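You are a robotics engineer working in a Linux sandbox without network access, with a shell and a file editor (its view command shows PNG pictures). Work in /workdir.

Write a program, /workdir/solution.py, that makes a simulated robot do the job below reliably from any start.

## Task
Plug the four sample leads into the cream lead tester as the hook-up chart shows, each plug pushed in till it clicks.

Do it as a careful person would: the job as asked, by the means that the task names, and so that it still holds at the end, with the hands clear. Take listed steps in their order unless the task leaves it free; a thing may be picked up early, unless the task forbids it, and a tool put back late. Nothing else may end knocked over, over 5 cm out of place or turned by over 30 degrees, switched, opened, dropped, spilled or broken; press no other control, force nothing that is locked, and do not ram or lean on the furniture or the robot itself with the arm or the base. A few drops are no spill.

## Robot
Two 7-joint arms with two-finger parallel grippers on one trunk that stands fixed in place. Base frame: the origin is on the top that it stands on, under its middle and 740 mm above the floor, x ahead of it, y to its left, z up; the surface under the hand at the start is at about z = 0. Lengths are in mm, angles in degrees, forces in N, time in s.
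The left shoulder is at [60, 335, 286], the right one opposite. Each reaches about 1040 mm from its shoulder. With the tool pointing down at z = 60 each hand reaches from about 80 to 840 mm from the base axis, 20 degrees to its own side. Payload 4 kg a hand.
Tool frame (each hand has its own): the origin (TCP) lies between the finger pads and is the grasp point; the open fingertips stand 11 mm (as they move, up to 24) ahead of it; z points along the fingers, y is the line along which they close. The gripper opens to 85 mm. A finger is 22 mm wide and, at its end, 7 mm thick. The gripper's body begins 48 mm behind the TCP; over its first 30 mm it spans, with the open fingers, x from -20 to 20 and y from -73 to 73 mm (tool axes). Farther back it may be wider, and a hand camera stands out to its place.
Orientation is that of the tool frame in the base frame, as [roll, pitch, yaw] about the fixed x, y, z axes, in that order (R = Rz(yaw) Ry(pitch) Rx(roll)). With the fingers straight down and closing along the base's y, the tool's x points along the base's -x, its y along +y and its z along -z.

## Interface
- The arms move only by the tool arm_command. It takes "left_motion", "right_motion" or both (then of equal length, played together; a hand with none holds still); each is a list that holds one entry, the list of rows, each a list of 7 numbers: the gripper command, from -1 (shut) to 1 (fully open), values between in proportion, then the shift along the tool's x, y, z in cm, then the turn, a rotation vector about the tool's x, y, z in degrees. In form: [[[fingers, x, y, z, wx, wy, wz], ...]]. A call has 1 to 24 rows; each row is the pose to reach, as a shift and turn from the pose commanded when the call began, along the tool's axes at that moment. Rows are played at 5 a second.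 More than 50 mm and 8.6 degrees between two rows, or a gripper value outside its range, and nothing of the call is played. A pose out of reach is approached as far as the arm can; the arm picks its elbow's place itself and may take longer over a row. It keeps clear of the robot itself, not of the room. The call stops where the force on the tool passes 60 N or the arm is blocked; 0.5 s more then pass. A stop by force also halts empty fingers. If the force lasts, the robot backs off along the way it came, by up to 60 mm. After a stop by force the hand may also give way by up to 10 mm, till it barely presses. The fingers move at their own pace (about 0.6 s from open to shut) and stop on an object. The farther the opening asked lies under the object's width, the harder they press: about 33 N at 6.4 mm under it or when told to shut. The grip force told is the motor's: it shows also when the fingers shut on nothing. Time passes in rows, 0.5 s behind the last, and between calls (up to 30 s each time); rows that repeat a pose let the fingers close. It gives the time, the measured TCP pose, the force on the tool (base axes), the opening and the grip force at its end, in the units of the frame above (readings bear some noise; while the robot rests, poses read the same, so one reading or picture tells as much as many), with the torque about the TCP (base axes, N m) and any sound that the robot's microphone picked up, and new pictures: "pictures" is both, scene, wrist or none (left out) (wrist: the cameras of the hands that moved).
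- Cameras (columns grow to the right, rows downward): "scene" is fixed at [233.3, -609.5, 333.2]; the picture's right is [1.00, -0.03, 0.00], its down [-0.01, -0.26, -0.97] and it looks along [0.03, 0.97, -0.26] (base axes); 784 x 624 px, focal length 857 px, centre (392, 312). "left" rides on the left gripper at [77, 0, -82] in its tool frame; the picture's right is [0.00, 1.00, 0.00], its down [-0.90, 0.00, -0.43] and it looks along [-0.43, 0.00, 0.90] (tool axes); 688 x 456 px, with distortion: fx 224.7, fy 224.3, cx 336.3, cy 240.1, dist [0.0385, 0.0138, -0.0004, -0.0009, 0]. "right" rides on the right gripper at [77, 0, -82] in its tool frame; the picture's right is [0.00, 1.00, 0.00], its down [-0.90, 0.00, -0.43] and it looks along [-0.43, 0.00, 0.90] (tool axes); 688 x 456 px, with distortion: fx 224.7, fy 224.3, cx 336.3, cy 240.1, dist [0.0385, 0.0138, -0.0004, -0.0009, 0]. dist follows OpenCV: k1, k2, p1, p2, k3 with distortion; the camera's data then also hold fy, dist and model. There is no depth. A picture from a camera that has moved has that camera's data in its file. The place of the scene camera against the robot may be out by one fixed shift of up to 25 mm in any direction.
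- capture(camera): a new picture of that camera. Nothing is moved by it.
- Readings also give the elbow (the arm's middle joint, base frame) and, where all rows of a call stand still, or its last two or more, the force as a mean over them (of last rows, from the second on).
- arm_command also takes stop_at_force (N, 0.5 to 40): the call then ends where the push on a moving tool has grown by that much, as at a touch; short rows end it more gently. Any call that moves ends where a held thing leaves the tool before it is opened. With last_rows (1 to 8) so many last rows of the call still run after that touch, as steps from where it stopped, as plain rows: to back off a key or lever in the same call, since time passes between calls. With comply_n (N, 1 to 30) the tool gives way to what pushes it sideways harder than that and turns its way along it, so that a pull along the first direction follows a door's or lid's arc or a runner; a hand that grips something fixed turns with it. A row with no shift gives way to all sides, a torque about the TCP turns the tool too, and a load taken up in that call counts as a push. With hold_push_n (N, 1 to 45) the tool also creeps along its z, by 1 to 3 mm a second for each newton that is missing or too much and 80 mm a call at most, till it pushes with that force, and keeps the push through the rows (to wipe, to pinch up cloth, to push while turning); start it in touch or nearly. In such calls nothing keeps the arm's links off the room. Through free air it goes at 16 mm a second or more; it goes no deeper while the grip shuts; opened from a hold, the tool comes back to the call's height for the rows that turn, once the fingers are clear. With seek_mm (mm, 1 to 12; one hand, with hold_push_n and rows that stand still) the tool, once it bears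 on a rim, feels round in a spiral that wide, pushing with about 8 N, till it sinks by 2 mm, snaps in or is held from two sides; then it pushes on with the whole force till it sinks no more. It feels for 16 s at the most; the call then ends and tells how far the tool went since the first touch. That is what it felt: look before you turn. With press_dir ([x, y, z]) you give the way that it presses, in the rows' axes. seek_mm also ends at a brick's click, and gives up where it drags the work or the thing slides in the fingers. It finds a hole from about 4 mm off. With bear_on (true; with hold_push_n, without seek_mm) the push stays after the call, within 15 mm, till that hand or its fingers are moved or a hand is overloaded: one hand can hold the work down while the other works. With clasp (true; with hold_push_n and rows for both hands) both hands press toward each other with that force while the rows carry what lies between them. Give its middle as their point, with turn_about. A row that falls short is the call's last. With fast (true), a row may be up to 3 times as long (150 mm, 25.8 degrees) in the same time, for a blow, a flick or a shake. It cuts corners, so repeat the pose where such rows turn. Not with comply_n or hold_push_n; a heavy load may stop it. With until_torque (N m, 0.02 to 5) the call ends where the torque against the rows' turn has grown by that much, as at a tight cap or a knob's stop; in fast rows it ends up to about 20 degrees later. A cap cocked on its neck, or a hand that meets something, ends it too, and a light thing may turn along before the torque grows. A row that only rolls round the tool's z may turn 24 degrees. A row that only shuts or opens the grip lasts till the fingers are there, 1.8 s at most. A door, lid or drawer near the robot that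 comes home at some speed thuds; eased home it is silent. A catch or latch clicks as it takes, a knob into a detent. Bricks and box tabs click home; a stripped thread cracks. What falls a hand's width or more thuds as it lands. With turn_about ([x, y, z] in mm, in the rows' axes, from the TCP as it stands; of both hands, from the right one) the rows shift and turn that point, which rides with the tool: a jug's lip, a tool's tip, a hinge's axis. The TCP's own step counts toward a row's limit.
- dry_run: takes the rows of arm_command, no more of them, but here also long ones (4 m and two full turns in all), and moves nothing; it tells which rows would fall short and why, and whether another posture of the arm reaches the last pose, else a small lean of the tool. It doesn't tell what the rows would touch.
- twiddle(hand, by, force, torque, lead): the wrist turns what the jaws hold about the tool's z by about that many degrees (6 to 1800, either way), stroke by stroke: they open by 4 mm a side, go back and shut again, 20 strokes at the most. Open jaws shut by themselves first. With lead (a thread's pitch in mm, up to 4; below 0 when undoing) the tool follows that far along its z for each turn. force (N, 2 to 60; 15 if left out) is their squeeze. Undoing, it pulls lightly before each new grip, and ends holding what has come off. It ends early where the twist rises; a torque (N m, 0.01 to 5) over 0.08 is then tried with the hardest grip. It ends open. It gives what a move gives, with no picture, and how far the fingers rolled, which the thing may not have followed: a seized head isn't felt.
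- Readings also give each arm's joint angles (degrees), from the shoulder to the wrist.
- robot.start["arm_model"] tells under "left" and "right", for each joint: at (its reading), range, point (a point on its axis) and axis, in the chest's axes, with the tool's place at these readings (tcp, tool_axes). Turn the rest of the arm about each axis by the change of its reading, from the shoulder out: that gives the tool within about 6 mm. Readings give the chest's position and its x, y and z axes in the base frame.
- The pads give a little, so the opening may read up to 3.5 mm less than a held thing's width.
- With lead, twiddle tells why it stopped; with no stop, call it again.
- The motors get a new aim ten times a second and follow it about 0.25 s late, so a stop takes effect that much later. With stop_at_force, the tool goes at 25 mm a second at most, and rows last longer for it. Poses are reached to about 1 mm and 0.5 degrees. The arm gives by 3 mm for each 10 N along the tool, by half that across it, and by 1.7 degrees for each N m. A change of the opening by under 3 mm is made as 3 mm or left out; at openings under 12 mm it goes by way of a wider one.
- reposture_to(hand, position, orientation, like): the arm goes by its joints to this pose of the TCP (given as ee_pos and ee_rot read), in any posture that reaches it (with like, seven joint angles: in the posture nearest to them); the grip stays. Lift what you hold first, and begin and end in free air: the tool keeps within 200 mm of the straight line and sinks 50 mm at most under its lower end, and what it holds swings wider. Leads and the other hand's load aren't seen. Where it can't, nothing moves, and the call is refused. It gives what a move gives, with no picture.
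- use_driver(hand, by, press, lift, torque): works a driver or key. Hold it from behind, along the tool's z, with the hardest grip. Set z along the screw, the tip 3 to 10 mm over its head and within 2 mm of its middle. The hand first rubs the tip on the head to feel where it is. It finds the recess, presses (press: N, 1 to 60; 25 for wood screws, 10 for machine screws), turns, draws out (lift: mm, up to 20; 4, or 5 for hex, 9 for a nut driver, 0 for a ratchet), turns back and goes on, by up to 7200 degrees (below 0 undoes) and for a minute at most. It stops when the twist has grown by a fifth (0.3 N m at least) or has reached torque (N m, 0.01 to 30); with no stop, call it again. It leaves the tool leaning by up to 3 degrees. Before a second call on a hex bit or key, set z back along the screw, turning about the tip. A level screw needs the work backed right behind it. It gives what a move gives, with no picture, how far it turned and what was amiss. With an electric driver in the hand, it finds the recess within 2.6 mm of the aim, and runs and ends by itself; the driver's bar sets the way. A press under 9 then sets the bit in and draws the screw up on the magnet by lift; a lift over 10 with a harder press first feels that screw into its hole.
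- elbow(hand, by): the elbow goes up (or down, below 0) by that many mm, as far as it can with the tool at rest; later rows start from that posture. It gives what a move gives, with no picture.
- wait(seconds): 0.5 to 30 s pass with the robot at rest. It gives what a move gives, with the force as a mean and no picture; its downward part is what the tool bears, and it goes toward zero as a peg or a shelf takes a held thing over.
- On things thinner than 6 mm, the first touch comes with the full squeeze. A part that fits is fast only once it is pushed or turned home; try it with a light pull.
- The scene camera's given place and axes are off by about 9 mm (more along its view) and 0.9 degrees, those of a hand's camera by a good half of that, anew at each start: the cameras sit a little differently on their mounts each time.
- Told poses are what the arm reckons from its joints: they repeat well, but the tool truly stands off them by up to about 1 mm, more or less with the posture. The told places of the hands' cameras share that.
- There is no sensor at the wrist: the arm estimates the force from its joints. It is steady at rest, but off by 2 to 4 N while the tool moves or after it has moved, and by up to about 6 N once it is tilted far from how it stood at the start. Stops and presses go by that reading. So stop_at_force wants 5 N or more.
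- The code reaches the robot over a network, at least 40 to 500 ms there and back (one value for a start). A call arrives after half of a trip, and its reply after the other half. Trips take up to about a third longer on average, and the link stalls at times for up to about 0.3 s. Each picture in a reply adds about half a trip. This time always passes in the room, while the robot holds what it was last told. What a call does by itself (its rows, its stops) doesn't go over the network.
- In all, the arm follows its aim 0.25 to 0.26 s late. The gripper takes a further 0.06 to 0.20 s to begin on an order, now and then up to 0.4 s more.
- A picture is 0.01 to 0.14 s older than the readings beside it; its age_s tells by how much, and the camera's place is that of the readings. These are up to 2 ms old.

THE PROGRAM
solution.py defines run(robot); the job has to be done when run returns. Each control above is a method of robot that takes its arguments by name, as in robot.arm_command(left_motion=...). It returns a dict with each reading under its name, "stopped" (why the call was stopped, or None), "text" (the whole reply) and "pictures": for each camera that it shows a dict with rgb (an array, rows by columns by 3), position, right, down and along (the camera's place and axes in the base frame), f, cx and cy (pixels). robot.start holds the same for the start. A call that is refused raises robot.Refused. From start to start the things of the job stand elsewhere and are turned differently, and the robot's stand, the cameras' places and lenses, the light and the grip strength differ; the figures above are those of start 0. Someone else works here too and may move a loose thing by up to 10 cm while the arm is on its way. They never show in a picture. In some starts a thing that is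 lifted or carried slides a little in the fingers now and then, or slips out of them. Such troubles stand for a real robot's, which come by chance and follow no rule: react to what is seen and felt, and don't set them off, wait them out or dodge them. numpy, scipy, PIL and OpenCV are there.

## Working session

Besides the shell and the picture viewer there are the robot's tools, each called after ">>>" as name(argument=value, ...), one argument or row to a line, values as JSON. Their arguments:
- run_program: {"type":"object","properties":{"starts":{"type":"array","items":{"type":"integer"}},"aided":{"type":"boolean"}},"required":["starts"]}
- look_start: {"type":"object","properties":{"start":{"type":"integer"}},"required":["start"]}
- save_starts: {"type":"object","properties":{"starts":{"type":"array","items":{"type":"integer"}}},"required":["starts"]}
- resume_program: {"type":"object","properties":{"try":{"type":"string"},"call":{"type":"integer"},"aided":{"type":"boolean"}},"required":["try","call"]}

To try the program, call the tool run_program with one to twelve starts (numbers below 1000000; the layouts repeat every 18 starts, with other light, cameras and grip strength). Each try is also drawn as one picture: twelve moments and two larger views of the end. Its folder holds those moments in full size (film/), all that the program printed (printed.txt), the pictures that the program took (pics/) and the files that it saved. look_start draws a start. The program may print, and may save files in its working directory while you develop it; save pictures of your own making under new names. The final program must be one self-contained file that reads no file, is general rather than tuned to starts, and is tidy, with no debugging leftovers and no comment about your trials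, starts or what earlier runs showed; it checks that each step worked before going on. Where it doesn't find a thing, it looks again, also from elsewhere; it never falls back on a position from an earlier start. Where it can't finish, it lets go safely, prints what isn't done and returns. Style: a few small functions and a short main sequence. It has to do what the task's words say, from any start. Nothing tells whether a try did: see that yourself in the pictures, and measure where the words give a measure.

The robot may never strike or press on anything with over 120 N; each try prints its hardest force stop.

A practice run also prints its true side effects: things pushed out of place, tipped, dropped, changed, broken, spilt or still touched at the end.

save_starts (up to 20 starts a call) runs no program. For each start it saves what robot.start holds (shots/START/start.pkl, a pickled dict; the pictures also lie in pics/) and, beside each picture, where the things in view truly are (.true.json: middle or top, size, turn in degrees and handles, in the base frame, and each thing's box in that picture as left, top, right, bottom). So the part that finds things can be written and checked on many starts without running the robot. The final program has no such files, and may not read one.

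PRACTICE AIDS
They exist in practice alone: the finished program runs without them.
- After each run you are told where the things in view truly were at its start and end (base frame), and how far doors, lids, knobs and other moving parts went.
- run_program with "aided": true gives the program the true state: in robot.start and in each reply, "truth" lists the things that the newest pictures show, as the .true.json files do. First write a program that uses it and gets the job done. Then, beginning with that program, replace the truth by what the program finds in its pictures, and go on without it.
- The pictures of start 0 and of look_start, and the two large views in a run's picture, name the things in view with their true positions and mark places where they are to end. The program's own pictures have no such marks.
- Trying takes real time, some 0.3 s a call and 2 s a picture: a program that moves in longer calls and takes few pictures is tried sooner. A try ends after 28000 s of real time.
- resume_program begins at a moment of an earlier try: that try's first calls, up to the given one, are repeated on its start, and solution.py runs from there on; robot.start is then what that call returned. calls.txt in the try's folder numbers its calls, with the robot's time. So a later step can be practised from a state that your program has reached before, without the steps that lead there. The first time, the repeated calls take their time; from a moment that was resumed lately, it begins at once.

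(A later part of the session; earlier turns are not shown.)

View /workdir/v/a.png

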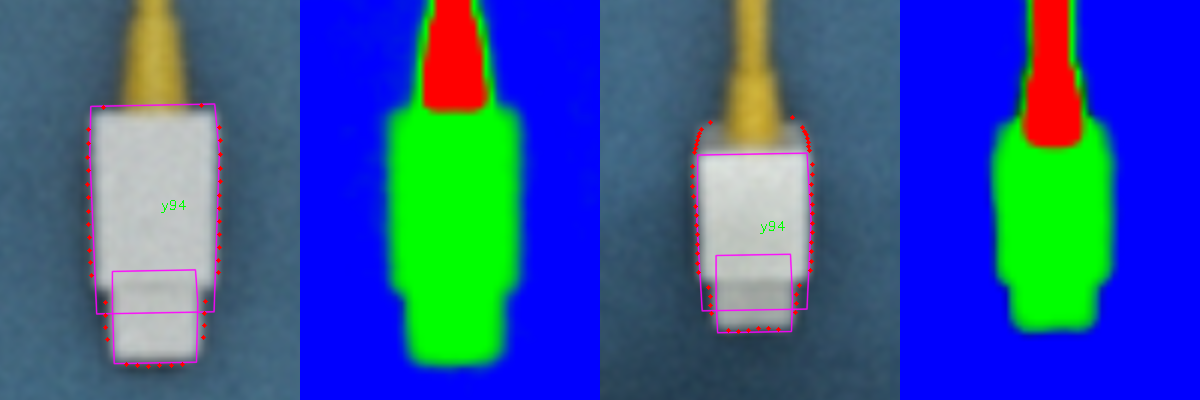

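```bash
cd /workdir && ls . src dev runs && cat src/10_head.py src/20_tester.py
```

```text
.:
dev
pics
runs
shots
solution.py
src
start0
v

dev:
base.py
cam.py
draw.py
e1.py
e2.py
e3.py
e4.py
lay.py
log.py
m.py
mont.py
off.py
t1.py
t2.py
t3.py
t4.py
t5.py
t6.py

runs:
002_start0
003_start0
004_start0
004_start13
004_start2
005_start0
006_start0

src:
10_head.py
20_tester.py
30_plugs.py
40_hand.py
50_steps.py
"""Plug four leads into the lead tester as its hook-up chart shows.

Lengths are in mm, angles in degrees. The tester's frame has its origin on the bench under the
middle of the socket face, x into the tester and y toward socket 1. A plug's frame has its origin
in the middle of the plug's body, x toward the nose and y across the wide side.
"""
import itertools
from dataclasses import dataclass
from functools import cached_property

import cv2
import numpy as np
from scipy.optimize import least_squares, linear_sum_assignment
from scipy.spatial.transform import Rotation

TESTER_SIZE = (90.0, 330.0, 80.0)
SOCKET_Y = dict(zip("1234ABCD", (141.0, 105.0, 69.0, 33.0, -33.0, -69.0, -105.0, -141.0)))
SOCKET_Z = 45.0
COLOURS = ("red", "yellow", "black", "white")
BODY = np.array([[-10.0, -7.5, -6.0], [10.0, 7.5, 6.0]])  # opposite corners, in the plug's frame
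NOSE = np.array([[10.0, -5.5, -4.0], [18.5, 5.5, 4.0]])
BOOT = np.array([[-21.0, -3.5, -3.5], [-10.0, 3.5, 3.5]])
UP = np.array([0.0, 0.0, 1.0])


class Trouble(Exception):
    """A step did not work."""


# ---------------------------------------------------------------- geometry

def turn(axes, *angles):
    return Rotation.from_euler(axes, angles if len(angles) > 1 else angles[0], degrees=True).as_matrix()


def wrap(angle):
    return (angle + 180.0) % 360.0 - 180.0


def heading(vector):
    return np.degrees(np.arctan2(vector[1], vector[0]))


def ramp(values, zero, one):
    return np.clip((values - zero) / (one - zero), 0, 1).astype(np.float32)


def corners(box):
    return np.array(list(itertools.product(*np.transpose(box))))


def grid(origin, across, down, columns, rows):
    """The points origin + column * across + row * down, as an array of rows by columns by 3."""
    return (np.asarray(origin, float) + np.multiply.outer(columns, np.asarray(across, float))[None]
            + np.multiply.outer(rows, np.asarray(down, float))[:, None])


@dataclass
class Pose:
    at: np.ndarray
    axes: np.ndarray

    @property
    def yaw(self):
        return heading(self.axes[:, 0])

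    def out(self, points):
        """From this frame to the base frame."""
        return np.asarray(points, float) @ self.axes.T + self.at

    def into(self, points):
        """From the base frame to this frame."""
        return (np.asarray(points, float) - self.at) @ self.axes

    def nudged(self, step):
        """This pose after a shift step[:3] and a turn step[3:], both in its own axes."""
        return Pose(self.out(step[:3]), self.axes @ Rotation.from_rotvec(step[3:], degrees=True).as_matrix())


def flat_pose(x, y, yaw, z=0.0):
    return Pose(np.array([x, y, z], float), turn("z", yaw))


class View:
    """A hand camera's picture; mount is the correction to the camera's told pose."""

    def __init__(self, picture, mount=np.zeros(6)):
        self.picture = picture
        self.rgb = picture["rgb"].astype(np.float32)
        axes = np.array([picture["right"], picture["down"], picture["along"]], float).T
        self.told = Pose(np.array(picture["position"], float), Rotation.from_matrix(axes).as_matrix())
        self.pose = self.told.nudged(mount)
        self.focal = np.array([picture["f"], picture.get("fy", picture["f"])])
        self.centre = np.array([picture["cx"], picture["cy"]])
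        self.dist = np.array(picture.get("dist", np.zeros(5)), float)

    def project(self, points, pose=None):
        local = (pose or self.pose).into(points)
        x, y = np.moveaxis(local[..., :2] / np.maximum(local[..., 2:], 1.0), -1, 0).clip(-2.5, 2.5)
        k1, k2, p1, p2, k3 = self.dist
        r2 = x * x + y * y
        radial = 1 + r2 * (k1 + r2 * (k2 + r2 * k3))
        bent = np.stack([x * radial + 2 * p1 * x * y + p2 * (r2 + 2 * x * x),
                         y * radial + 2 * p2 * x * y + p1 * (r2 + 2 * y * y)], -1)
        return bent * self.focal + self.centre

    def sample(self, image, points, outside=0.0):
        """The image's values where a 2-D array of points shows in it."""
        pixels = self.project(points).astype(np.float32)
        return cv2.remap(image, pixels, None, cv2.INTER_LINEAR, borderValue=(outside,) * 3)

    def silhouette(self, pose, boxes):
        """The pixels that boxes in the given frame cover."""
        mask = np.zeros(self.rgb.shape[:2], np.uint8)
        for box in boxes:
            pixels = np.round(self.project(pose.out(corners(box))) * 16).astype(np.int32)
            cv2.fillConvexPoly(mask, cv2.convexHull(pixels), 1, shift=4)
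        return mask

    @cached_property
    def shades(self):
        """How much each pixel looks like each lead's colour, and like the blue bench (0 to 1)."""
        red, green, blue = np.moveaxis(cv2.GaussianBlur(self.rgb, (0, 0), 0.6) + 1, -1, 0)
        bluish = (blue > 1.3 * red) & (blue > 70)
        if not bluish.any():
            raise Trouble("the bench is not in view")
        level, tint = np.median(green[bluish]), np.median((red / blue)[bluish])
        grey = ramp(red / blue, tint + 0.04, 0.96)
        warm = ramp(blue / red, 0.8, 0.6)
        bright = ramp(green / level, 0.55, 0.8)
        reddish = ramp(green / red, 0.68, 0.52)
        return {"white": grey * bright * (1 - warm), "black": ramp(red / blue, 0.6, 0.8) * (1 - bright) * (1 - warm),
                "red": warm * reddish, "yellow": warm * (1 - reddish),
                "bench": (1 - grey) * ramp(blue / green, 0.95, 1.08) * ramp(green / level, 0.2, 0.35)}


def best_match(image, template):
    """The best normalised correlation, and its offset (column, row) from the image's middle."""
    scores = cv2.matchTemplate(image.astype(np.float32), template.astype(np.float32), cv2.TM_CCOEFF_NORMED)
    row, column = np.unravel_index(scores.argmax(), scores.shape)
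    if not (0 < row < scores.shape[0] - 1 and 0 < column < scores.shape[1] - 1):
        return 0.0, np.zeros(2)
    lines = scores[row, column - 1:column + 2], scores[row - 1:row + 2, column]
    fine = [0.5 * (a - c) / min(a - 2 * b + c, -1e-9) for a, b, c in lines]
    return scores[row, column], np.array([column, row]) + fine - (np.array(scores.shape[::-1]) - 1) / 2


# ---------------------------------------------------------------- the tester

def socket_point(tester, name):
    return tester.out([0.0, SOCKET_Y[name], SOCKET_Z])


def face_picture(view, tester, ys, zs):
    """The socket face as seen from straight ahead, in the red channel."""
    return view.sample(view.rgb[..., 0], grid(tester.at, tester.axes[:, 1], UP, ys, zs))


def frame_pattern(ys, zs, centres):
    """The light frames round sockets at the given places."""
    y = np.abs(ys[:, None] - np.asarray(centres)).min(1)[None]
    z = np.abs(zs - SOCKET_Z)[:, None]
    inside = lambda half_y, half_z: np.clip(0.5 - np.maximum(y - half_y, z - half_z), 0, 1)
    return inside(10.0, 8.5) - inside(6.5, 5.0)


def find_tester(view):
    """A rough pose of the tester from its cream top and dark face, or None."""
    depth, width, height = TESTER_SIZE
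    step = 3.0
    xs, ys = np.arange(150, 700, step), np.arange(-480, 480, step)
    red, _, blue = np.moveaxis(view.sample(view.rgb, grid(UP * height, [0, 1, 0], [1, 0, 0], ys, xs)), -1, 0)
    cream = (red > 0.75 * blue) * np.clip(red / np.percentile(red, 97) * 2.5 - 0.8, 0, 1)
    offsets = grid([0, 0, 0], [0, 1, 0], [1, 0, 0], np.arange(-70, 71) * step, np.arange(-50, 51) * step)
    found = []
    for yaw in np.arange(-20.0, 21.0, 2.0):
        x, y, _ = np.moveaxis(offsets @ turn("z", yaw), -1, 0)
        top = (x > 0) & (x < depth) & (abs(y) < width / 2)
        around = (x > -15) & (x < depth + 6) & (abs(y) < width / 2 + 15) & ~top
        score = cv2.filter2D(cream.astype(np.float32), -1, top / top.sum() - around / around.sum(),
                             borderType=cv2.BORDER_CONSTANT)
        row, column = np.unravel_index(score.argmax(), score.shape)
        found.append((score.max(), xs[row], ys[column], yaw))
    score, *place = max(found)
    return flat_pose(*place) if score > 0.55 else None


def spot_sockets(view, tester, reach):
    """The pixel of each empty socket that shows within reach of where it is expected."""
    zs, near = SOCKET_Z + np.arange(-11, 11.1, 0.5), np.arange(-13, 13.1, 0.5)
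    widen = lambda values, by: np.arange(values[0] - by, values[-1] + by + 0.1, 0.5)
    shift = np.zeros(2)
    if reach > 6:
        ys = np.arange(-156, 156.1, 0.5)
        score, offset = best_match(face_picture(view, tester, widen(ys, reach), widen(zs, reach)),
                                   frame_pattern(ys, zs, list(SOCKET_Y.values())))
        shift = 0.5 * offset * (score > 0.25)
    spots = {}
    for name, y in SOCKET_Y.items():
        patch = face_picture(view, tester, widen(near, 6) + y + shift[0], widen(zs, 6) + shift[1])
        score, offset = best_match(patch, frame_pattern(near, zs, [0.0]))
        if score > 0.72:
            dy, dz = shift + 0.5 * offset
            spots[name] = view.project(tester.out([0.0, y + dy, SOCKET_Z + dz]))
    return spots


def fit_tester(pictures, tester, mount, calibrate):
    """The tester's pose from its sockets and, with calibrate, the camera's mount as well."""
    for reach in (24, 12, 4):
        views = [View(picture, mount) for picture in pictures]
        spots = [spot_sockets(view, tester, reach) for view in views]
        if sum(map(len, spots)) < 3 * len(views):
            raise Trouble("too few sockets are in view")

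        def misses(values):
            pose, errors = flat_pose(*values[:3]), []
            for view, seen in zip(views, spots):
                camera = view.told.nudged(values[3:]) if calibrate else view.pose
                errors += [view.project(socket_point(pose, name), camera) - pixel for name, pixel in seen.items()]
            return np.concatenate([np.ravel(errors), values[3:] / [16, 16, 16, 2, 2, 2] if calibrate else []])

        fit = least_squares(misses, [*tester.at[:2], tester.yaw, *(mount if calibrate else [])], loss="soft_l1")
        tester, mount = flat_pose(*fit.x[:3]), fit.x[3:] if calibrate else mount
    if np.median(np.abs(fit.fun)) > 1.5:
        raise Trouble("the sockets do not fit the tester's shape")
    return tester, mount
```

```bash
cd /workdir && cat src/30_plugs.py src/40_hand.py src/50_steps.py
```

```text
# ---------------------------------------------------------------- the plugs

@dataclass
class Plug:
    pose: Pose
    colour: str
    score: float


def box_edges(box):
    """Points on a box's edges, with the edge's direction and the normals of its two faces."""
    edges = []
    for axis in range(3):
        b, c = (axis + 1) % 3, (axis + 2) % 3
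        for i, j in itertools.product((0, 1), repeat=2):
            for along in np.arange(box[0, axis] + 1.5, box[1, axis] - 1.4, 1.5):
                point = np.zeros(3)
                point[[axis, b, c]] = along, box[i, b], box[j, c]
                edges.append([point, np.eye(3)[axis], np.eye(3)[b] * (2 * i - 1), np.eye(3)[c] * (2 * j - 1)])
    return np.array(edges)


PLUG_EDGES = np.concatenate([box_edges(BODY), box_edges(NOSE)])


def read_pixels(image, pixels):
    return cv2.remap(image, pixels.astype(np.float32), None, cv2.INTER_LINEAR)


def outline_matches(view, pose, reach):
    """Points of the plug's outline, their outward normals and the pixels of the white edge nearby."""
    points, along, first, second = np.moveaxis(PLUG_EDGES, 1, 0)
    sight = pose.into(view.pose.at) - points
    rim = (sight * first).sum(1) * (sight * second).sum(1) < 0
    points, along, outward = points[rim], along[rim], (first + second)[rim]
    pixels = view.project(pose.out(points))
    normals = (view.project(pose.out(points + along)) - pixels)[:, ::-1] * [1, -1]
    normals /= np.linalg.norm(normals, axis=1, keepdims=True) + 1e-9
    normals *= np.sign(((view.project(pose.out(points + outward)) - pixels) * normals).sum(1, keepdims=True))
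    offsets = np.arange(-reach - 2, reach + 2.1, 0.5)
    lines = pixels[:, None] + normals[:, None] * offsets[:, None]
    white, bench = read_pixels(view.shades["white"], lines), read_pixels(view.shades["bench"], lines)
    step = np.minimum(white[:, :-8], white[:, 2:-6] + 0.3) * bench[:, 8:]
    step *= (white[:, 4:-4] >= 0.5) & (white[:, 5:-3] < 0.5)
    best = (step * (1 - 0.3 * np.abs(offsets[4:-4]) / reach)).argmax(1)
    index = np.arange(len(best))
    inner, outer = white[index, best + 4], white[index, best + 5]
    offset = offsets[best + 4] + 0.5 * (inner - 0.5) / np.maximum(inner - outer, 1e-3)
    hidden = read_pixels(view.silhouette(pose, (BODY, NOSE, BOOT)), (pixels + 1.8 * normals)[None])[0]
    good = (step[index, best] > 0.35) & (hidden == 0)
    return points[good], normals[good], (pixels + normals * offset[:, None])[good]


def fit_plug(views, guess, leeway, reaches=(5, 3, 2)):
    """The pose whose outline fits the pictures; leeway is how far each of its six values may stray."""
    step = np.zeros(6)
    for reach in reaches:
        matches = [outline_matches(view, guess.nudged(step), reach) for view in views]

        def misses(values):
            pose = guess.nudged(values)
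            errors = [((view.project(pose.out(points)) - pixels) * normals).sum(1)
                      for view, (points, normals, pixels) in zip(views, matches)]
            return np.concatenate(errors + [values / leeway])

        step = least_squares(misses, step, loss="soft_l1", f_scale=0.6, max_nfev=8).x
    return guess.nudged(step)


def plug_score(view, pose):
    """Near 1 where a plug in this pose is white all over and has the bench round it."""
    x, y = view.project(pose.at).astype(int)
    if not (10 < x < view.rgb.shape[1] - 10 and 10 < y < view.rgb.shape[0] - 10):
        return 0.0
    window = np.s_[max(y - 60, 0):y + 60, max(x - 60, 0):x + 60]
    plug = view.silhouette(pose, (BODY, NOSE))[window]
    tail = view.silhouette(pose, (BOOT + [[0, -1, -1], [0, 1, 1]],))[window]
    wider = view.silhouette(pose, [box + [[-3.5] * 3, [3.5] * 3] for box in (BODY, NOSE)])[window]
    inside = cv2.erode(plug, None) > tail
    ring = wider > (cv2.dilate(plug, None) | tail)
    white, bench = view.shades["white"][window], view.shades["bench"][window]
    if inside.sum() < 12 or not ring.any():
        return 0.0
    cables = np.clip(1 - white - bench, 0, 1)[inside].mean()
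    return (white[inside].mean() + 0.8 * min(cables, 0.3) - white[ring].mean()
            - 1.5 * max(0.6 - bench[ring].mean(), 0))


def boot_colour(views, pose):
    """The colour of the lead right behind the plug, and the share of that stretch that shows it."""
    points = pose.out(grid([0, 0, 0], [1, 0, 0], [0, 1, 0], np.arange(-21.0, -13.0), np.array([-1.0, 0.0, 1.0])))
    shares = {colour: np.mean([view.sample(view.shades[colour], points).mean() for view in views])
              for colour in COLOURS}
    return max(shares.items(), key=lambda item: item[1])


def plug_guesses(view, tester, covered):
    """Poses on the bench where the picture has something shaped like a plug with its lead."""
    step = 1.5
    xs, ys = np.arange(-380, 130, step), np.arange(-480, 480, step)
    points = grid(tester.at + 7 * UP, tester.axes[:, 1], tester.axes[:, 0], ys, xs)
    white = view.sample(view.shades["white"] * (1 - covered), points)
    lead = view.sample(1 - view.shades["bench"], points)
    offsets = grid([0, 0, 0], [0, 1, 0], [1, 0, 0], np.arange(-22, 23) * step, np.arange(-22, 23) * step)
    yaws, scores = np.arange(-180, 180, 12.0), []
    for yaw in yaws:
        x, y, _ = np.moveaxis(offsets @ turn("z", yaw), -1, 0)
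        plug = (abs(x) < 10) & (abs(y) < 7) | (x > 0) & (x < 18) & (abs(y) < 5)
        ring = (x > -19) & (x < 26) & (abs(y) < 16) & ((abs(y) > 12) | (x > 22) | (x < -15) & (abs(y) > 7))
        tail = (x > -30) & (x < -13) & (abs(y) < 2)
        scores.append(cv2.filter2D(white, -1, plug / plug.sum() - ring / ring.sum())
                      + 0.3 * cv2.filter2D(lead, -1, tail / tail.sum()))
    best, which = np.max(scores, 0), np.argmax(scores, 0)
    peaks = np.argwhere((best > 0.65) & (best >= cv2.dilate(best, np.ones((11, 11), np.uint8))))
    peaks = sorted(map(tuple, peaks), key=lambda peak: -best[peak])[:16]
    return [flat_pose(*points[peak][:2], tester.yaw + yaws[which[peak]], 6.0) for peak in peaks]


def settle_plug(views, guess, leeway):
    """The best fit near a guess, either way round, flat or on its narrow side."""
    fits = []
    for step, doubt in (([0, 0, 0, 0, 0, 0], 0.0), ([7, 0, 0, 0, 0, 180], 0.0), ([0, 0, 1.5, 90, 0, 0], 0.04)):
        pose = fit_plug(views, guess.nudged(np.array(step, float)), leeway)
        colour, share = boot_colour(views, pose)
        score = np.mean([plug_score(view, pose) for view in views]) - max(0.6 - share, 0) - doubt
        fits.append(Plug(pose, colour, score))
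    return max(fits, key=lambda plug: plug.score)


def loose_plugs(views, tester, seated):
    """The plugs that lie about, surest first."""
    depth, width, height = TESTER_SIZE
    slices = [np.array([[0, y, 0], [depth, y + width / 6, height]]) for y in np.arange(-3, 3) * width / 6]
    slices += [BODY + [-10, SOCKET_Y[name], SOCKET_Z] for name in seated]
    found = []
    for view in views:
        covered = cv2.dilate(view.silhouette(tester, slices), None)
        covered[int(view.centre[1] + 0.17 * view.focal[1]):] = 1  # the fingers' part of the picture
        found += [settle_plug([view], guess, np.array([9, 9, 0.5, 2, 2, 20]))
                  for guess in plug_guesses(view, tester, covered)]
    plugs = []
    for plug in sorted(found, key=lambda plug: -plug.score):
        if plug.score > 0.55 and all(np.linalg.norm(plug.pose.at - other.pose.at) > 13 for other in plugs):
            plugs.append(plug)
    return plugs


# ---------------------------------------------------------------- the hands

FINGERS_DOWN = np.diag([-1.0, 1.0, -1.0])
SHOULDER = {"left": np.array([60.0, 335.0, 286.0]), "right": np.array([60.0, -335.0, 286.0])}
ELBOW_UP = [50, 20, -10, 90, 5, 70, 120]  # joint angles of a good working posture, for either arm


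def tool_pose(place):
    """The tool's pose for a place: x, y, z, yaw, forward lean and roll; all angles 0 is straight down."""
    return Pose(np.array(place[:3], float), turn("ZYX", place[3], -place[4], place[5]) @ FINGERS_DOWN)


def place_at(point, yaw, lean=0.0, roll=0.0):
    return np.array([*point, yaw, lean, roll], float)


class Hand:
    """One arm with its gripper and camera; place is where the tool was last told to be."""

    def __init__(self, robot, side):
        self.robot, self.side = robot, side
        self.outward = 1 if side == "left" else -1
        self.mount, self.tester = np.zeros(6), None
        self.opening, self.place = 85.0, np.zeros(6)
        self.note(robot.start)
        self.place = self.measured()

    def note(self, reply):
        read = lambda name: np.array(reply[f"{self.side}_{name}"], float)
        self.pose = Pose(read("ee_pos"), turn("xyz", *read("ee_rot")))
        self.force, self.width = read("contact_force"), float(read("width"))
        return reply

    def measured(self):
        yaw, pitch, roll = Rotation.from_matrix(self.pose.axes @ FINGERS_DOWN).as_euler("ZYX", degrees=True)
        return place_at(self.pose.at, self.place[3] + wrap(yaw - self.place[3]), -pitch, roll)

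    def play(self, places, **options):
        """One arm_command through the given places."""
        start, rows = tool_pose(self.place), []
        for pose in map(tool_pose, places):
            spin = Rotation.from_matrix(start.axes.T @ pose.axes).as_rotvec(degrees=True)
            rows.append([self.opening / 42.5 - 1, *(start.into(pose.at) / 10).tolist(), *spin.tolist()])
        reply = self.note(self.robot.arm_command(**{f"{self.side}_motion": [rows]}, **options))
        self.place = self.measured() if reply["stopped"] else np.array(places[-1])
        return reply

    def go(self, *targets, stride=35.0, picture=False, **options):
        """Move through free air by straight lines, and make sure of the arrival."""
        places, last = [], self.place
        for target in targets:
            count = max(np.linalg.norm(target[:3] - last[:3]) / stride, np.abs(target[3:] - last[3:]).sum() / 8, 1)
            places += list(np.linspace(last, target, int(np.ceil(count)) + 1)[1:])
            last = target
        places += [last] * (1 + picture)
        for first in range(0, len(places), 20):
            shown = "wrist" if picture and first + 20 >= len(places) else "none"
            reply = self.play(places[first:first + 20], pictures=shown, **options)
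            miss = np.abs(self.measured() - self.place)
            if reply["stopped"] or miss[:3].max() > 6 or miss[3:].max() > 3:
                self.place = self.measured()
                raise Trouble(f"the {self.side} hand did not get to its place ({reply['stopped'] or 'out of reach'})")
        return View(reply["pictures"][self.side], self.mount) if picture else None

    def shifted(self, shift):
        return self.place + [*shift, 0, 0, 0]

    def at_height(self, z):
        return self.shifted(UP * (z - self.place[2]))

    def grip(self, opening):
        self.opening = opening
        return self.play([self.place] * 3)

    def look_from(self, place, opening=None):
        """Travel above everything on the bench to a place and take a picture there."""
        self.opening = opening or self.opening
        height = max(min(self.place[2], place[2]), TRAVEL_Z)
        above = place + np.array([0, 0, max(height - place[2], 0), 0, 0, 0])
        return self.go(self.at_height(max(self.place[2], height)), above, place, picture=True)

    def strain(self, point, yaw):
        """How near the arm is to a limit with the fingers down at this point; from 1 on it is there."""
        reach = point[:2] - SHOULDER[self.side][:2]
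        roll = self.outward * (yaw - heading(reach))
        return max((330 - np.linalg.norm(reach)) / 85, (35 - roll) / 50, (roll - 290) / 50)

    def straighten(self):
        """Bring the arm, high above the bench, into the posture that it works in."""
        place = place_at([330, self.outward * 250, 400], self.outward * 40)
        pose = tool_pose(place)
        angles = Rotation.from_matrix(pose.axes).as_euler("xyz", degrees=True)
        self.go(self.at_height(400))
        self.note(self.robot.reposture_to(hand=self.side, position=pose.at.tolist(), orientation=angles.tolist(),
                                          like=ELBOW_UP))
        self.place = place

    def park(self):
        self.go(self.at_height(max(self.place[2], 200)), place_at([340, self.outward * 250, 380], self.outward * 40),
                place_at([340, self.outward * 540, 380], self.outward * 90), stride=48)

    def come_in(self):
        self.go(place_at([340, self.outward * 250, 380], self.outward * 40), place_at([310, 0, 280], 0), stride=48)


# ---------------------------------------------------------------- the steps of the job

TRAVEL_Z = 120.0  # the fingertips clear the tester from here on
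GRASP = np.array([-5.0, 0.0, 19.7])  # the TCP in the frame of a plug that it holds


def in_front(tester, x, y, z, yaw=0.0, lean=0.0):
    return place_at(tester.out([x, y, z]), tester.yaw + yaw, lean)


def calibrate(hand):
    """Find the tester, and the true place of the hand's camera from several views of the sockets."""
    for x, y in ((310, 0), (260, 150), (260, -150), (380, 0)):
        rough = find_tester(hand.look_from(place_at([x, y, 280], 0, 25), 85))
        if rough:
            break
    else:
        raise Trouble("the tester is not in view")
    away = hand.outward
    places = [(-25, 0, 135, 0, 25), (-25, -away * 20, 125, away * 35, 20), (-70, -away * 50, 125, away * 75, 0),
              (-25, away * 40, 125, 0, 0), (-25, -away * 90, 125, 0, 0)]
    pictures = [hand.look_from(in_front(rough, *place)).picture for place in places]
    hand.tester, hand.mount = fit_tester(pictures, rough, hand.mount, calibrate=True)
    return pictures


def survey(hand, seated):
    views = [hand.look_from(in_front(hand.tester, -55, y, 190), 85) for y in (130 * hand.outward, -130 * hand.outward)]
    return loose_plugs(views, hand.tester, seated)


def inspect(hand, plug):
    """A close look at a plug from right above and from where the fingers will come down."""
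    yaw = plug.pose.yaw
    flat = flat_pose(*plug.pose.at[:2], yaw)
    above = hand.tester.into(flat.out([70, 0, TRAVEL_Z]))
    above[0] = min(above[0], max(25, hand.tester.into(flat.at)[0]))
    views = [hand.look_from(place_at(hand.tester.out(above), yaw), 50),
             hand.look_from(place_at(flat.out([-5, 0, 105]), yaw))]
    return settle_plug(views, plug.pose, np.array([9, 9, 3, 6, 6, 20])), views


def pick(hand, plug):
    flat = flat_pose(*plug.pose.at[:2], plug.pose.yaw, plug.pose.at[2])
    place = place_at(flat.out(GRASP), plug.pose.yaw)
    place[2] = max(place[2], 25.7)
    hand.grip(27)
    hand.go(place + [0, 0, 60, 0, 0, 0])
    view = hand.go(place, stride=12, picture=True)
    lying = fit_plug([view], plug.pose, np.array([3, 3, 0.3, 1, 1, 5]))
    hand.grip(0)
    if not 13 < hand.width < 17:
        raise Trouble(f"the fingers shut to {hand.width} mm")
    x, _, z = hand.pose.into(lying.at)
    return Pose(np.array([x, 0, z]), FINGERS_DOWN)


def held_pose(hand, held):
    return Pose(hand.pose.out(held.at), hand.pose.axes @ held.axes)


def carry(hand, held, name):
    tester = hand.tester
    target = in_front(tester, -18.5 - 15 + held.at[0], SOCKET_Y[name], SOCKET_Z + held.at[2])
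    raised = hand.at_height(88)
    back = raised + [*tester.axes[:, 0] * min(-55 - tester.into(raised[:3])[0], 0), 0, 0, 0]
    hand.go(raised, stride=15)
    return hand.go(back, target + UP6 * (88 - target[2]), target, stride=18, picture=True)


UP6 = np.array([0, 0, 1.0, 0, 0, 0])
```

```bash
cd /workdir && cat dev/log.py dev/e4.py dev/off.py dev/draw.py dev/m.py
```

```text
import pickle,time,builtins
np.set_printoptions(precision=1,suppress=True,linewidth=200)
LOG=open('log.txt','w')
def log(*a): builtins.print(*a,file=LOG,flush=True)
class Spy:
    def __init__(s,r): s.r=r; s.start=r.start; s.Refused=r.Refused; s.truth=None; s.n=0; s.last=r.start
    def __getattr__(s,k):
        f=getattr(s.r,k)
        def g(**kw):
            out=f(**kw); s.n+=1; s.last=out
            if out.get('pictures') and 'truth' in out: s.truth=out['truth']['things'] if isinstance(out['truth'],dict) else out['truth']
            extra=[l for l in out['text'].split('\n') if not l.startswith(('left_','right_','chest','clock','right joints','left joints'))]
            if extra: log('      #',s.n,out['clock'],extra)
            return out
        return g
def true_plug(robot,at):
    P=[x for x in robot.truth or [] if 'plug' in x['name']]
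    if not P: return ''
    t=min(P,key=lambda x:np.linalg.norm(at-np.array(x['centre'])))
    return f"TRUE {t['name'][:3]} {t['centre']} yaw {t['yaw']+90} tilt {t['tilt']} {t.get('foot_top_z')}"
CHART={'yellow':'1A','red':'2C','white':'3D','black':'4B'}
def run(robot):
    robot=Spy(robot)
    H={s:Hand(robot,s) for s in('left','right')}
    for h in H.values():
        h.go(place_at([330,h.place[1],400],h.place[3]))
    for h in sorted(H.values(),key=lambda h:-h.outward*h.place[1]):
        h.straighten(); h.park(); log(h.side,robot.last[h.side+'_joint angles'],robot.last['clock'])
    h=H['right']; h.come_in(); calibrate(h); log(h.tester.out([45,0,0]),h.tester.yaw,h.mount)
    seated=[]; dz=[0,0,1,-1,2,-2,0,0]; k=0
    for colour,name in (('black','4'),('black','B'),('yellow','A'),('yellow','1'),('white','D'),('white','3'),('red','2'),('red','C')):
        P=survey(h,seated); log('survey',[(p.colour[0],h.tester.into(p.pose.at)[:2].round().tolist(),round(p.pose.yaw),round(float(p.score),2)) for p in P])
        P=[p for p in P if p.colour==colour][:2]
        if not P: continue
        p=max(P,key=lambda p:p.pose.at[1]*(1 if name in '1234' else -1))
        try:
            p,views=inspect(h,p); log(name,'inspect',robot.n,p.colour,round(float(p.score),2),p.pose.out([-1,0,0]),Rotation.from_matrix(p.pose.axes).as_euler('ZYX',degrees=True),true_plug(robot,p.pose.at))
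            held=pick(h,p); log('  held',held.at,h.width)
            v=carry(h,held,name); g=held_pose(h,held); f=fit_plug([v],g,np.array([2,2,.3,.3,1,.3]))
            log('  carried',robot.n,g.out([-1,0,0]),'fit',g.into(f.at),true_plug(robot,g.at))
            sp=spot_sockets(v,h.tester,4); log('  spots',{n:(px-v.project(socket_point(h.tester,n))) for n,px in sp.items()})
            err=h.tester.into(g.out([18.5,0,0]))-[-2,SOCKET_Y[name],SOCKET_Z+dz[k]]; k+=1
            h.go(h.shifted(-h.tester.axes@err))
            log('  nose',h.tester.into(held_pose(h,held).out([18.5,0,0]))-[0,SOCKET_Y[name],SOCKET_Z])
            f0=h.force.copy()
            for i in range(12):
                F=(h.force-f0)@h.tester.axes
                step=np.array([6 if i==0 else 4,*(F[1:]*0.25*(k%2))])
                t=h.shifted(h.tester.axes@step)
                r=h.play([(h.place+t)/2,t,t,t]); F=(h.force-f0)@h.tester.axes
                log('  push',h.tester.into(held_pose(h,held).out([18.5,0,0]))-[0,SOCKET_Y[name],SOCKET_Z],F,h.measured()[3:],'cmd',h.place[:3]-h.pose.at)
                if ('snap' in r['text'] and name!='C') or F[0]<-45: break
            t=h.place.copy(); t[:3]=h.pose.at; h.play([(h.place+t)/2,t,t]); log('  relaxed',h.force-f0)
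            h.grip(24); log('  opened',h.pose.at-h.place[:3]); h.go(h.shifted([-3,0,0])); log('  back',h.pose.at-h.place[:3]);h.go(h.at_height(120),picture=True)
            log('  ',true_plug(robot,socket_point(h.tester,name)),[x['centre'] for x in robot.truth if 'tester' in x['name']]); seated.append(name)
        except Trouble as t:
            log('TROUBLE',t); h.grip(27); h.go(h.at_height(120))
    survey(h,seated); h.park()
import pickle,glob,time,json,sys
exec(''.join(open(f).read() for f in sorted(glob.glob('/workdir/src/[1-5]*.py'))+['/workdir/dev/draw.py']))
np.set_printoptions(precision=1,suppress=True,linewidth=170)
def pic(path):
    d=json.load(open(path+'.json')); d['rgb']=cv2.imread(path+'.png')[...,::-1].copy(); return d
def eul(p): return Rotation.from_matrix(p.axes).as_euler('ZYX',degrees=True)
def draw(view,plugs,sc=1):
    im=cv2.resize(view.picture['rgb'][...,::-1].copy(),None,fx=sc,fy=sc,interpolation=cv2.INTER_CUBIC)
    for p in plugs:
        for b in (BODY,NOSE):
            px=(view.project(p.pose.out(corners(b)))+.5)*sc-.5
            cv2.polylines(im,[cv2.convexHull(np.round(px*16).astype(np.int32))],True,(255,0,255),1,cv2.LINE_AA,4)
        c=view.project(p.pose.at)*sc
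        cv2.putText(im,f'{p.colour[0]}{p.score*100:.0f}',(int(c[0])+10,int(c[1])),0,0.45,(0,255,0),1)
    return im
import sys,cv2,numpy as np
out,cols,sc=sys.argv[1],int(sys.argv[2]),float(sys.argv[3])
ims=[]
for f in sys.argv[4:]:
    crop=None
    if ':' in f: f,c=f.split(':'); crop=list(map(int,c.split(',')))
    im=cv2.imread(f)
    if crop: im=im[crop[1]:crop[3],crop[0]:crop[2]]
    im=cv2.resize(im,None,fx=sc,fy=sc,interpolation=cv2.INTER_CUBIC if sc>1 else cv2.INTER_AREA)
    cv2.putText(im,f.split('/')[-1][:-4],(3,14),0,0.5,(0,0,255),1); ims.append(im)
h=max(i.shape[0] for i in ims);w=max(i.shape[1] for i in ims)
ims=[cv2.copyMakeBorder(i,0,h-i.shape[0],0,w-i.shape[1],0) for i in ims]
while len(ims)%cols: ims.append(np.zeros_like(ims[0]))
cv2.imwrite(out,np.vstack([np.hstack(ims[r:r+cols]) for r in range(0,len(ims),cols)]))
```

View /workdir/start0/pics/000_scene.png

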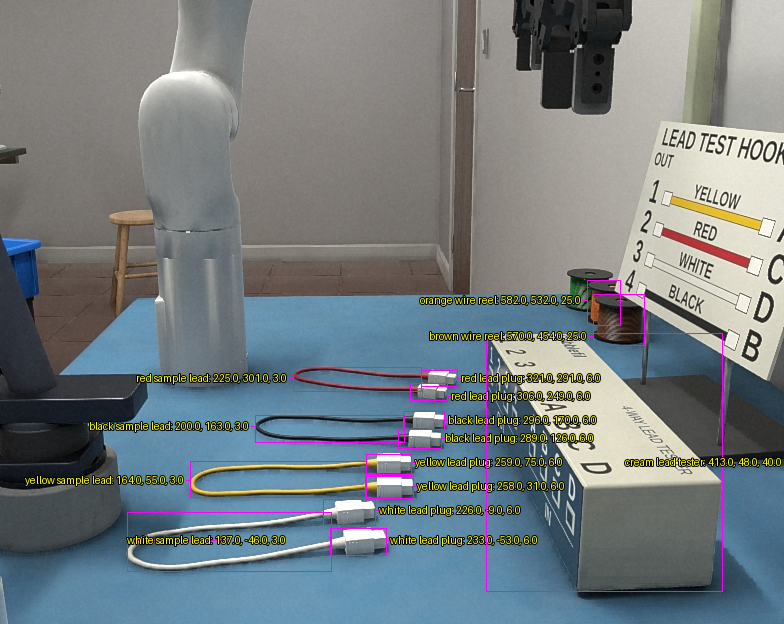

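```bash
cd /workdir && ls runs/006_start0 runs/006_start0/pics | head -120; cat runs/006_start0/log.txt | cut -c1-260 | head -70
```

```text
runs/006_start0:
calls.txt
film
film.png
log.txt
pics
printed.txt
solution.py

runs/006_start0/pics:
000_left.json
000_left.png
000_right.json
000_right.png
000_scene.json
000_scene.png
013_right.json
013_right.png
014_right.json
014_right.png
016_right.json
016_right.png
017_right.json
017_right.png
019_right.json
019_right.png
020_right.json
020_right.png
022_right.json
022_right.png
023_right.json
023_right.png
025_right.json
025_right.png
027_right.json
027_right.png
031_right.json
031_right.png
035_right.json
035_right.png
046_right.json
046_right.png
047_right.json
047_right.png
049_right.json
049_right.png
050_right.json
050_right.png
052_right.json
052_right.png
056_right.json
056_right.png
061_right.json
061_right.png
062_right.json
062_right.png
064_right.json
064_right.png
065_right.json
065_right.png
069_right.json
069_right.png
074_right.json
074_right.png
075_right.json
075_right.png
077_right.json
077_right.png
078_right.json
078_right.png
082_right.json
082_right.png
087_right.json
087_right.png
088_right.json
088_right.png
089_right.json
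089_right.png
091_right.json
091_right.png
094_right.json
094_right.png
098_right.json
098_right.png
117_right.json
117_right.png
118_right.json
118_right.png
119_right.json
119_right.png
121_right.json
121_right.png
122_right.json
122_right.png
126_right.json
126_right.png
129_right.json
129_right.png
148_right.json
148_right.png
149_right.json
149_right.png
150_right.json
150_right.png
152_right.json
152_right.png
153_right.json
153_right.png
156_right.json
156_right.png
160_right.json
160_right.png
178_right.json
178_right.png
179_right.json
179_right.png
181_right.json
181_right.png
182_right.json
182_right.png
left [-0.9, 4.9, 40.3, 88.8, -2.9, 87.5, 131.2] 22.1
right [-1.8, 4.9, 39.4, 88.9, -3.0, 87.4, 131.4] 28.1
[413.1  48.3   0. ] 2.2282581886079296 [-1.   1.   1.8 -0.1 -0.3  0.4]
survey [('r', [-53.0, 206.0], -19, 0.98), ('b', [-66.0, 126.0], -10, 0.98), ('b', [-75.0, 83.0], -8, 0.98), ('w', [-143.0, -50.0], 11, 0.97), ('r', [-37.0, 247.0], -19, 0.97), ('w', [-138.0, -94.0], 12, 0.97), ('y', [-107.0, 32.0], -2, 0.96), ('y', [-110.0, -1
4 inspect 19 black 0.98 [296.3 170.3   6.5] [ -9.6  -0.1 -11.4] TRUE bla [296.0, 170.0, 6.0] yaw -9.0 tilt 90 [0.0, 12.0]
  held [-4.1  0.  20.2] 14.8
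  carried 25 [332.5  78.   44.8] fit [0. 0. 0.] TRUE bla [333.0, 77.0, 44.0] yaw 2.0 tilt 90 [38.0, 50.0]
  spots {'1': array([-0.3,  0.4]), '4': array([0.2, 0.6]), 'B': array([0.1, 0.4]), 'C': array([0.1, 0.4]), 'D': array([0.8, 0.2])}
  nose [-1.9  0.4 -0.2]
  push [1.6 0.1 0.6] [-4.2 -0.7  0.3] [ 2.2 -0.2 -0.1] cmd [ 2.3  0.2 -0.4]
  push [2.8 0.1 0.4] [-6.  -1.   1.6] [ 2.3 -0.4 -0.1] cmd [ 5.   0.2 -0.3]
  push [3.9 0.2 0.5] [-10.5  -1.3   2.1] [ 2.4 -0.7 -0.2] cmd [ 7.8 -0.1 -0.1]
      # 30 81.6 ['heard: snap']
  push [7.9 0.2 0.4] [-10.8  -2.1   1.8] [ 2.4 -0.7 -0.2] cmd [ 7.8 -0.4  0.6]
  relaxed [ 0.6 -0.2 -1.1]
  opened [ 0.1 -0.1 -0.3]
  back [ 0.6 -0.3 -0.2]
   TRUE bla [356.0, 79.0, 45.0] yaw 2.0 tilt 90 [39.0, 51.0] [[413.0, 48.0, 40.0]]
survey [('r', [-53.0, 206.0], -19, 0.98), ('b', [-37.0, 75.0], 25, 0.97), ('r', [-37.0, 247.0], -19, 0.97), ('w', [-143.0, -50.0], 12, 0.97), ('w', [-138.0, -94.0], 12, 0.97), ('y', [-110.0, -12.0], -2, 0.96), ('y', [-106.0, 34.0], -2, 0.94)]
B inspect 38 black 0.96 [325.7 119.5  10.7] [ 27.6   6.3 -11.8] TRUE bla [326.0, 119.0, 9.0] yaw 26.0 tilt 90 [0.0, 19.0]
TROUBLE the fingers shut to 12.5 mm
survey [('b', [-35.0, 83.0], 27, 0.99), ('r', [-53.0, 206.0], -19, 0.98), ('w', [-144.0, -50.0], 12, 0.97), ('r', [-37.0, 247.0], -18, 0.97), ('w', [-138.0, -94.0], 12, 0.96), ('y', [-110.0, -12.0], -2, 0.96), ('y', [-107.0, 32.0], -2, 0.94)]
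A inspect 48 yellow 0.93 [258.7  31.4  15.8] [-1.3 26.6  0.1] TRUE yel [258.0, 31.0, 6.0] yaw -1.0 tilt 90 [0.0, 12.0]
TROUBLE the fingers shut to 0.0 mm
survey [('b', [-35.0, 83.0], 27, 0.98), ('w', [-143.0, -50.0], 12, 0.98), ('r', [-53.0, 206.0], -19, 0.97), ('r', [-37.0, 247.0], -18, 0.97), ('w', [-138.0, -94.0], 12, 0.97), ('y', [-110.0, -10.0], -2, 0.97), ('y', [-106.0, 34.0], -2, 0.94), ('w', [-77.0, -47
1 inspect 58 yellow 0.88 [260.7  75.1  15.7] [-1.6 30.3 -1. ] TRUE yel [259.0, 75.0, 6.0] yaw -1.0 tilt 90 [0.0, 12.0]
TROUBLE the fingers shut to 2.8 mm
survey [('b', [-33.0, 78.0], 46, 0.99), ('w', [-143.0, -50.0], 11, 0.98), ('r', [-53.0, 206.0], -19, 0.98), ('r', [-37.0, 247.0], -18, 0.97), ('w', [-138.0, -94.0], 12, 0.97), ('y', [-108.0, -13.0], -3, 0.73), ('y', [-97.0, 2.0], -14, 0.64), ('w', [-75.0, -473
D inspect 68 white 0.97 [233.  -52.1  11.1] [9.1 8.5 0.8] TRUE whi [233.0, -53.0, 6.0] yaw 9.0 tilt 90 [0.0, 12.0]
  held [-2.9  0.  19.5] 14.8
  carried 74 [339.  -95.7  44.8] fit [0. 0. 0.] TRUE whi [341.0, -96.0, 40.0] yaw 2.0 tilt 90 [34.0, 46.0]
  spots {'A': array([-1.1,  0.3]), 'D': array([0.4, 0.4])}
  nose [-1.9 -0.3 -0.6]
  push [-2.  -0.3 -0.5] [-9.   1.   4.1] [ 2.5 -0.5  0.1] cmd [5.9 0.5 0.5]
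  push [ 0.7 -0.2 -0.8] [-12.1  -0.1   3.5] [ 2.6 -0.8  0. ] cmd [7.1 0.5 0.7]
  push [ 4.6 -0.1 -0.8] [-10.7  -0.9   3.2] [ 2.7 -0.8  0. ] cmd [7.3 0.5 0.7]
  push [ 8.1 -0.4 -1. ] [-11.9  -0.2   2.6] [ 2.6 -1.  -0.3] cmd [7.7 0.6 0.8]
  push [16.1  0.1 -0.7] [-5.8 -0.5  1.9] [ 2.5 -0.5 -0.2] cmd [ 3.9 -0.   0.7]
  push [19.8 -0.4 -0.3] [-6.1  0.   1.5] [ 2.5 -0.5 -0.2] cmd [4.2 0.5 0.3]
  push [23.4  0.  -0.7] [-7.2 -0.6  2. ] [ 2.5 -0.5 -0.2] cmd [4.6 0.1 0.7]
  push [27.3 -0.6 -0.9] [-7.  -0.2  1.2] [ 2.4 -0.6 -0.3] cmd [4.6 0.6 0.8]
  push [31.7 -0.5 -0.4] [-6.   0.3  1.3] [ 2.5 -0.5 -0.2] cmd [4.3 0.6 0.4]
  push [36.4 -0.5 -0.8] [-5.5 -0.9  1.6] [ 2.4 -0.5 -0.2] cmd [3.5 0.5 0.8]
  push [39.8 -0.5 -0.3] [-5.6 -1.   1.6] [ 2.5 -0.6 -0.3] cmd [4.  0.6 0.2]
  push [43.2 -0.6 -0.9] [-5.6 -1.1  1.9] [ 2.5 -0.6 -0.3] cmd [4.6 0.7 0.8]
  relaxed [ 1.  -0.8  0.4]
  opened [-0.3  0.1 -0.4]
  back [ 0.3  0.  -0.5]
   TRUE whi [393.0, -90.0, 6.0] yaw 25.0 tilt 90 [0.0, 12.0] [[434.0, 50.0, 40.0]]
survey [('b', [-26.0, 78.0], 45, 0.99), ('r', [-53.0, 206.0], -19, 0.98), ('r', [-37.0, 247.0], -18, 0.97), ('w', [-121.0, -39.0], -98, 0.81), ('w', [-77.0, -473.0], 170, 0.63), ('w', [-95.0, -9.0], 36, 0.61)]
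3 inspect 95 white 0.85 [248.9   5.4   8.7] [-96.2   8.4  -9.9] TRUE whi [249.0, 3.0, 6.0] yaw 86.0 tilt 90 [0.0, 12.0]
  held [-5.3  0.  19.6] 15.2
  carried 101 [331.1 114.   44.9] fit [0. 0. 0.] TRUE whi [332.0, 113.0, 42.0] yaw 182.0 tilt 90 [36.0, 48.0]
  spots {}
  nose [-3.3  1.2  0.7]
  push [3.8 0.3 0.9] [0.  0.1 0.6] [ 2.5 -0.1  0.1] cmd [-0.  -0.   0.2]
  push [5.4 0.8 0.6] [-0.8 -1.   0.8] [ 2.5 -0.2  0. ] cmd [ 2.4 -0.4  0.6]
  push [8.9 0.8 0.3] [-2.1 -0.6  1.8] [ 2.7 -0.4  0.1] cmd [ 2.9 -0.6  1. ]
  push [8.9 0.7 0.4] [-7.7 -2.6  3.3] [ 2.7 -0.7 -0.1] cmd [ 6.8 -0.5  1.3]
  push [11.1  0.5  1. ] [-8.9 -1.1  1.2] [ 2.8 -0.9 -0. ] cmd [ 8.5 -0.8  1.4]
  push [15.6  0.7  1.6] [-8.8  0.4  1.2] [ 2.9 -0.9  0.1] cmd [ 8.  -1.2  1.1]
  push [19.1  0.8  1.9] [-9.9  0.6  3.4] [ 2.9 -0.9  0.1] cmd [ 8.5 -1.3  1.1]
  push [23.7  1.6  2.6] [-9.   0.5  1.8] [ 2.9 -0.8  0.2] cmd [ 8.  -1.9  1.3]
  push [29.   0.8  2.6] [-6.4  1.2  0.1] [ 2.8 -0.8  0.1] cmd [ 6.6 -1.1  1.7]
  push [32.   0.6  2.1] [-9.7 -0.2  0.1] [ 2.8 -0.9  0. ] cmd [ 7.6 -0.6  2.2]
  push [35.2  1.2  2.3] [-9.9  1.7  0.7] [ 2.9 -0.9 -0. ] cmd [ 8.4 -1.1  2.1]
  push [38.9  1.8  2.3] [-8.7  1.1  0.9] [ 2.8 -0.9  0.1] cmd [ 8.7 -1.3  2.2]
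  relaxed [-0.8  0.5  1.7]
  opened [ 0.6 -0.6 -0.5]
  back [ 0.  -1.1 -0.5]
```

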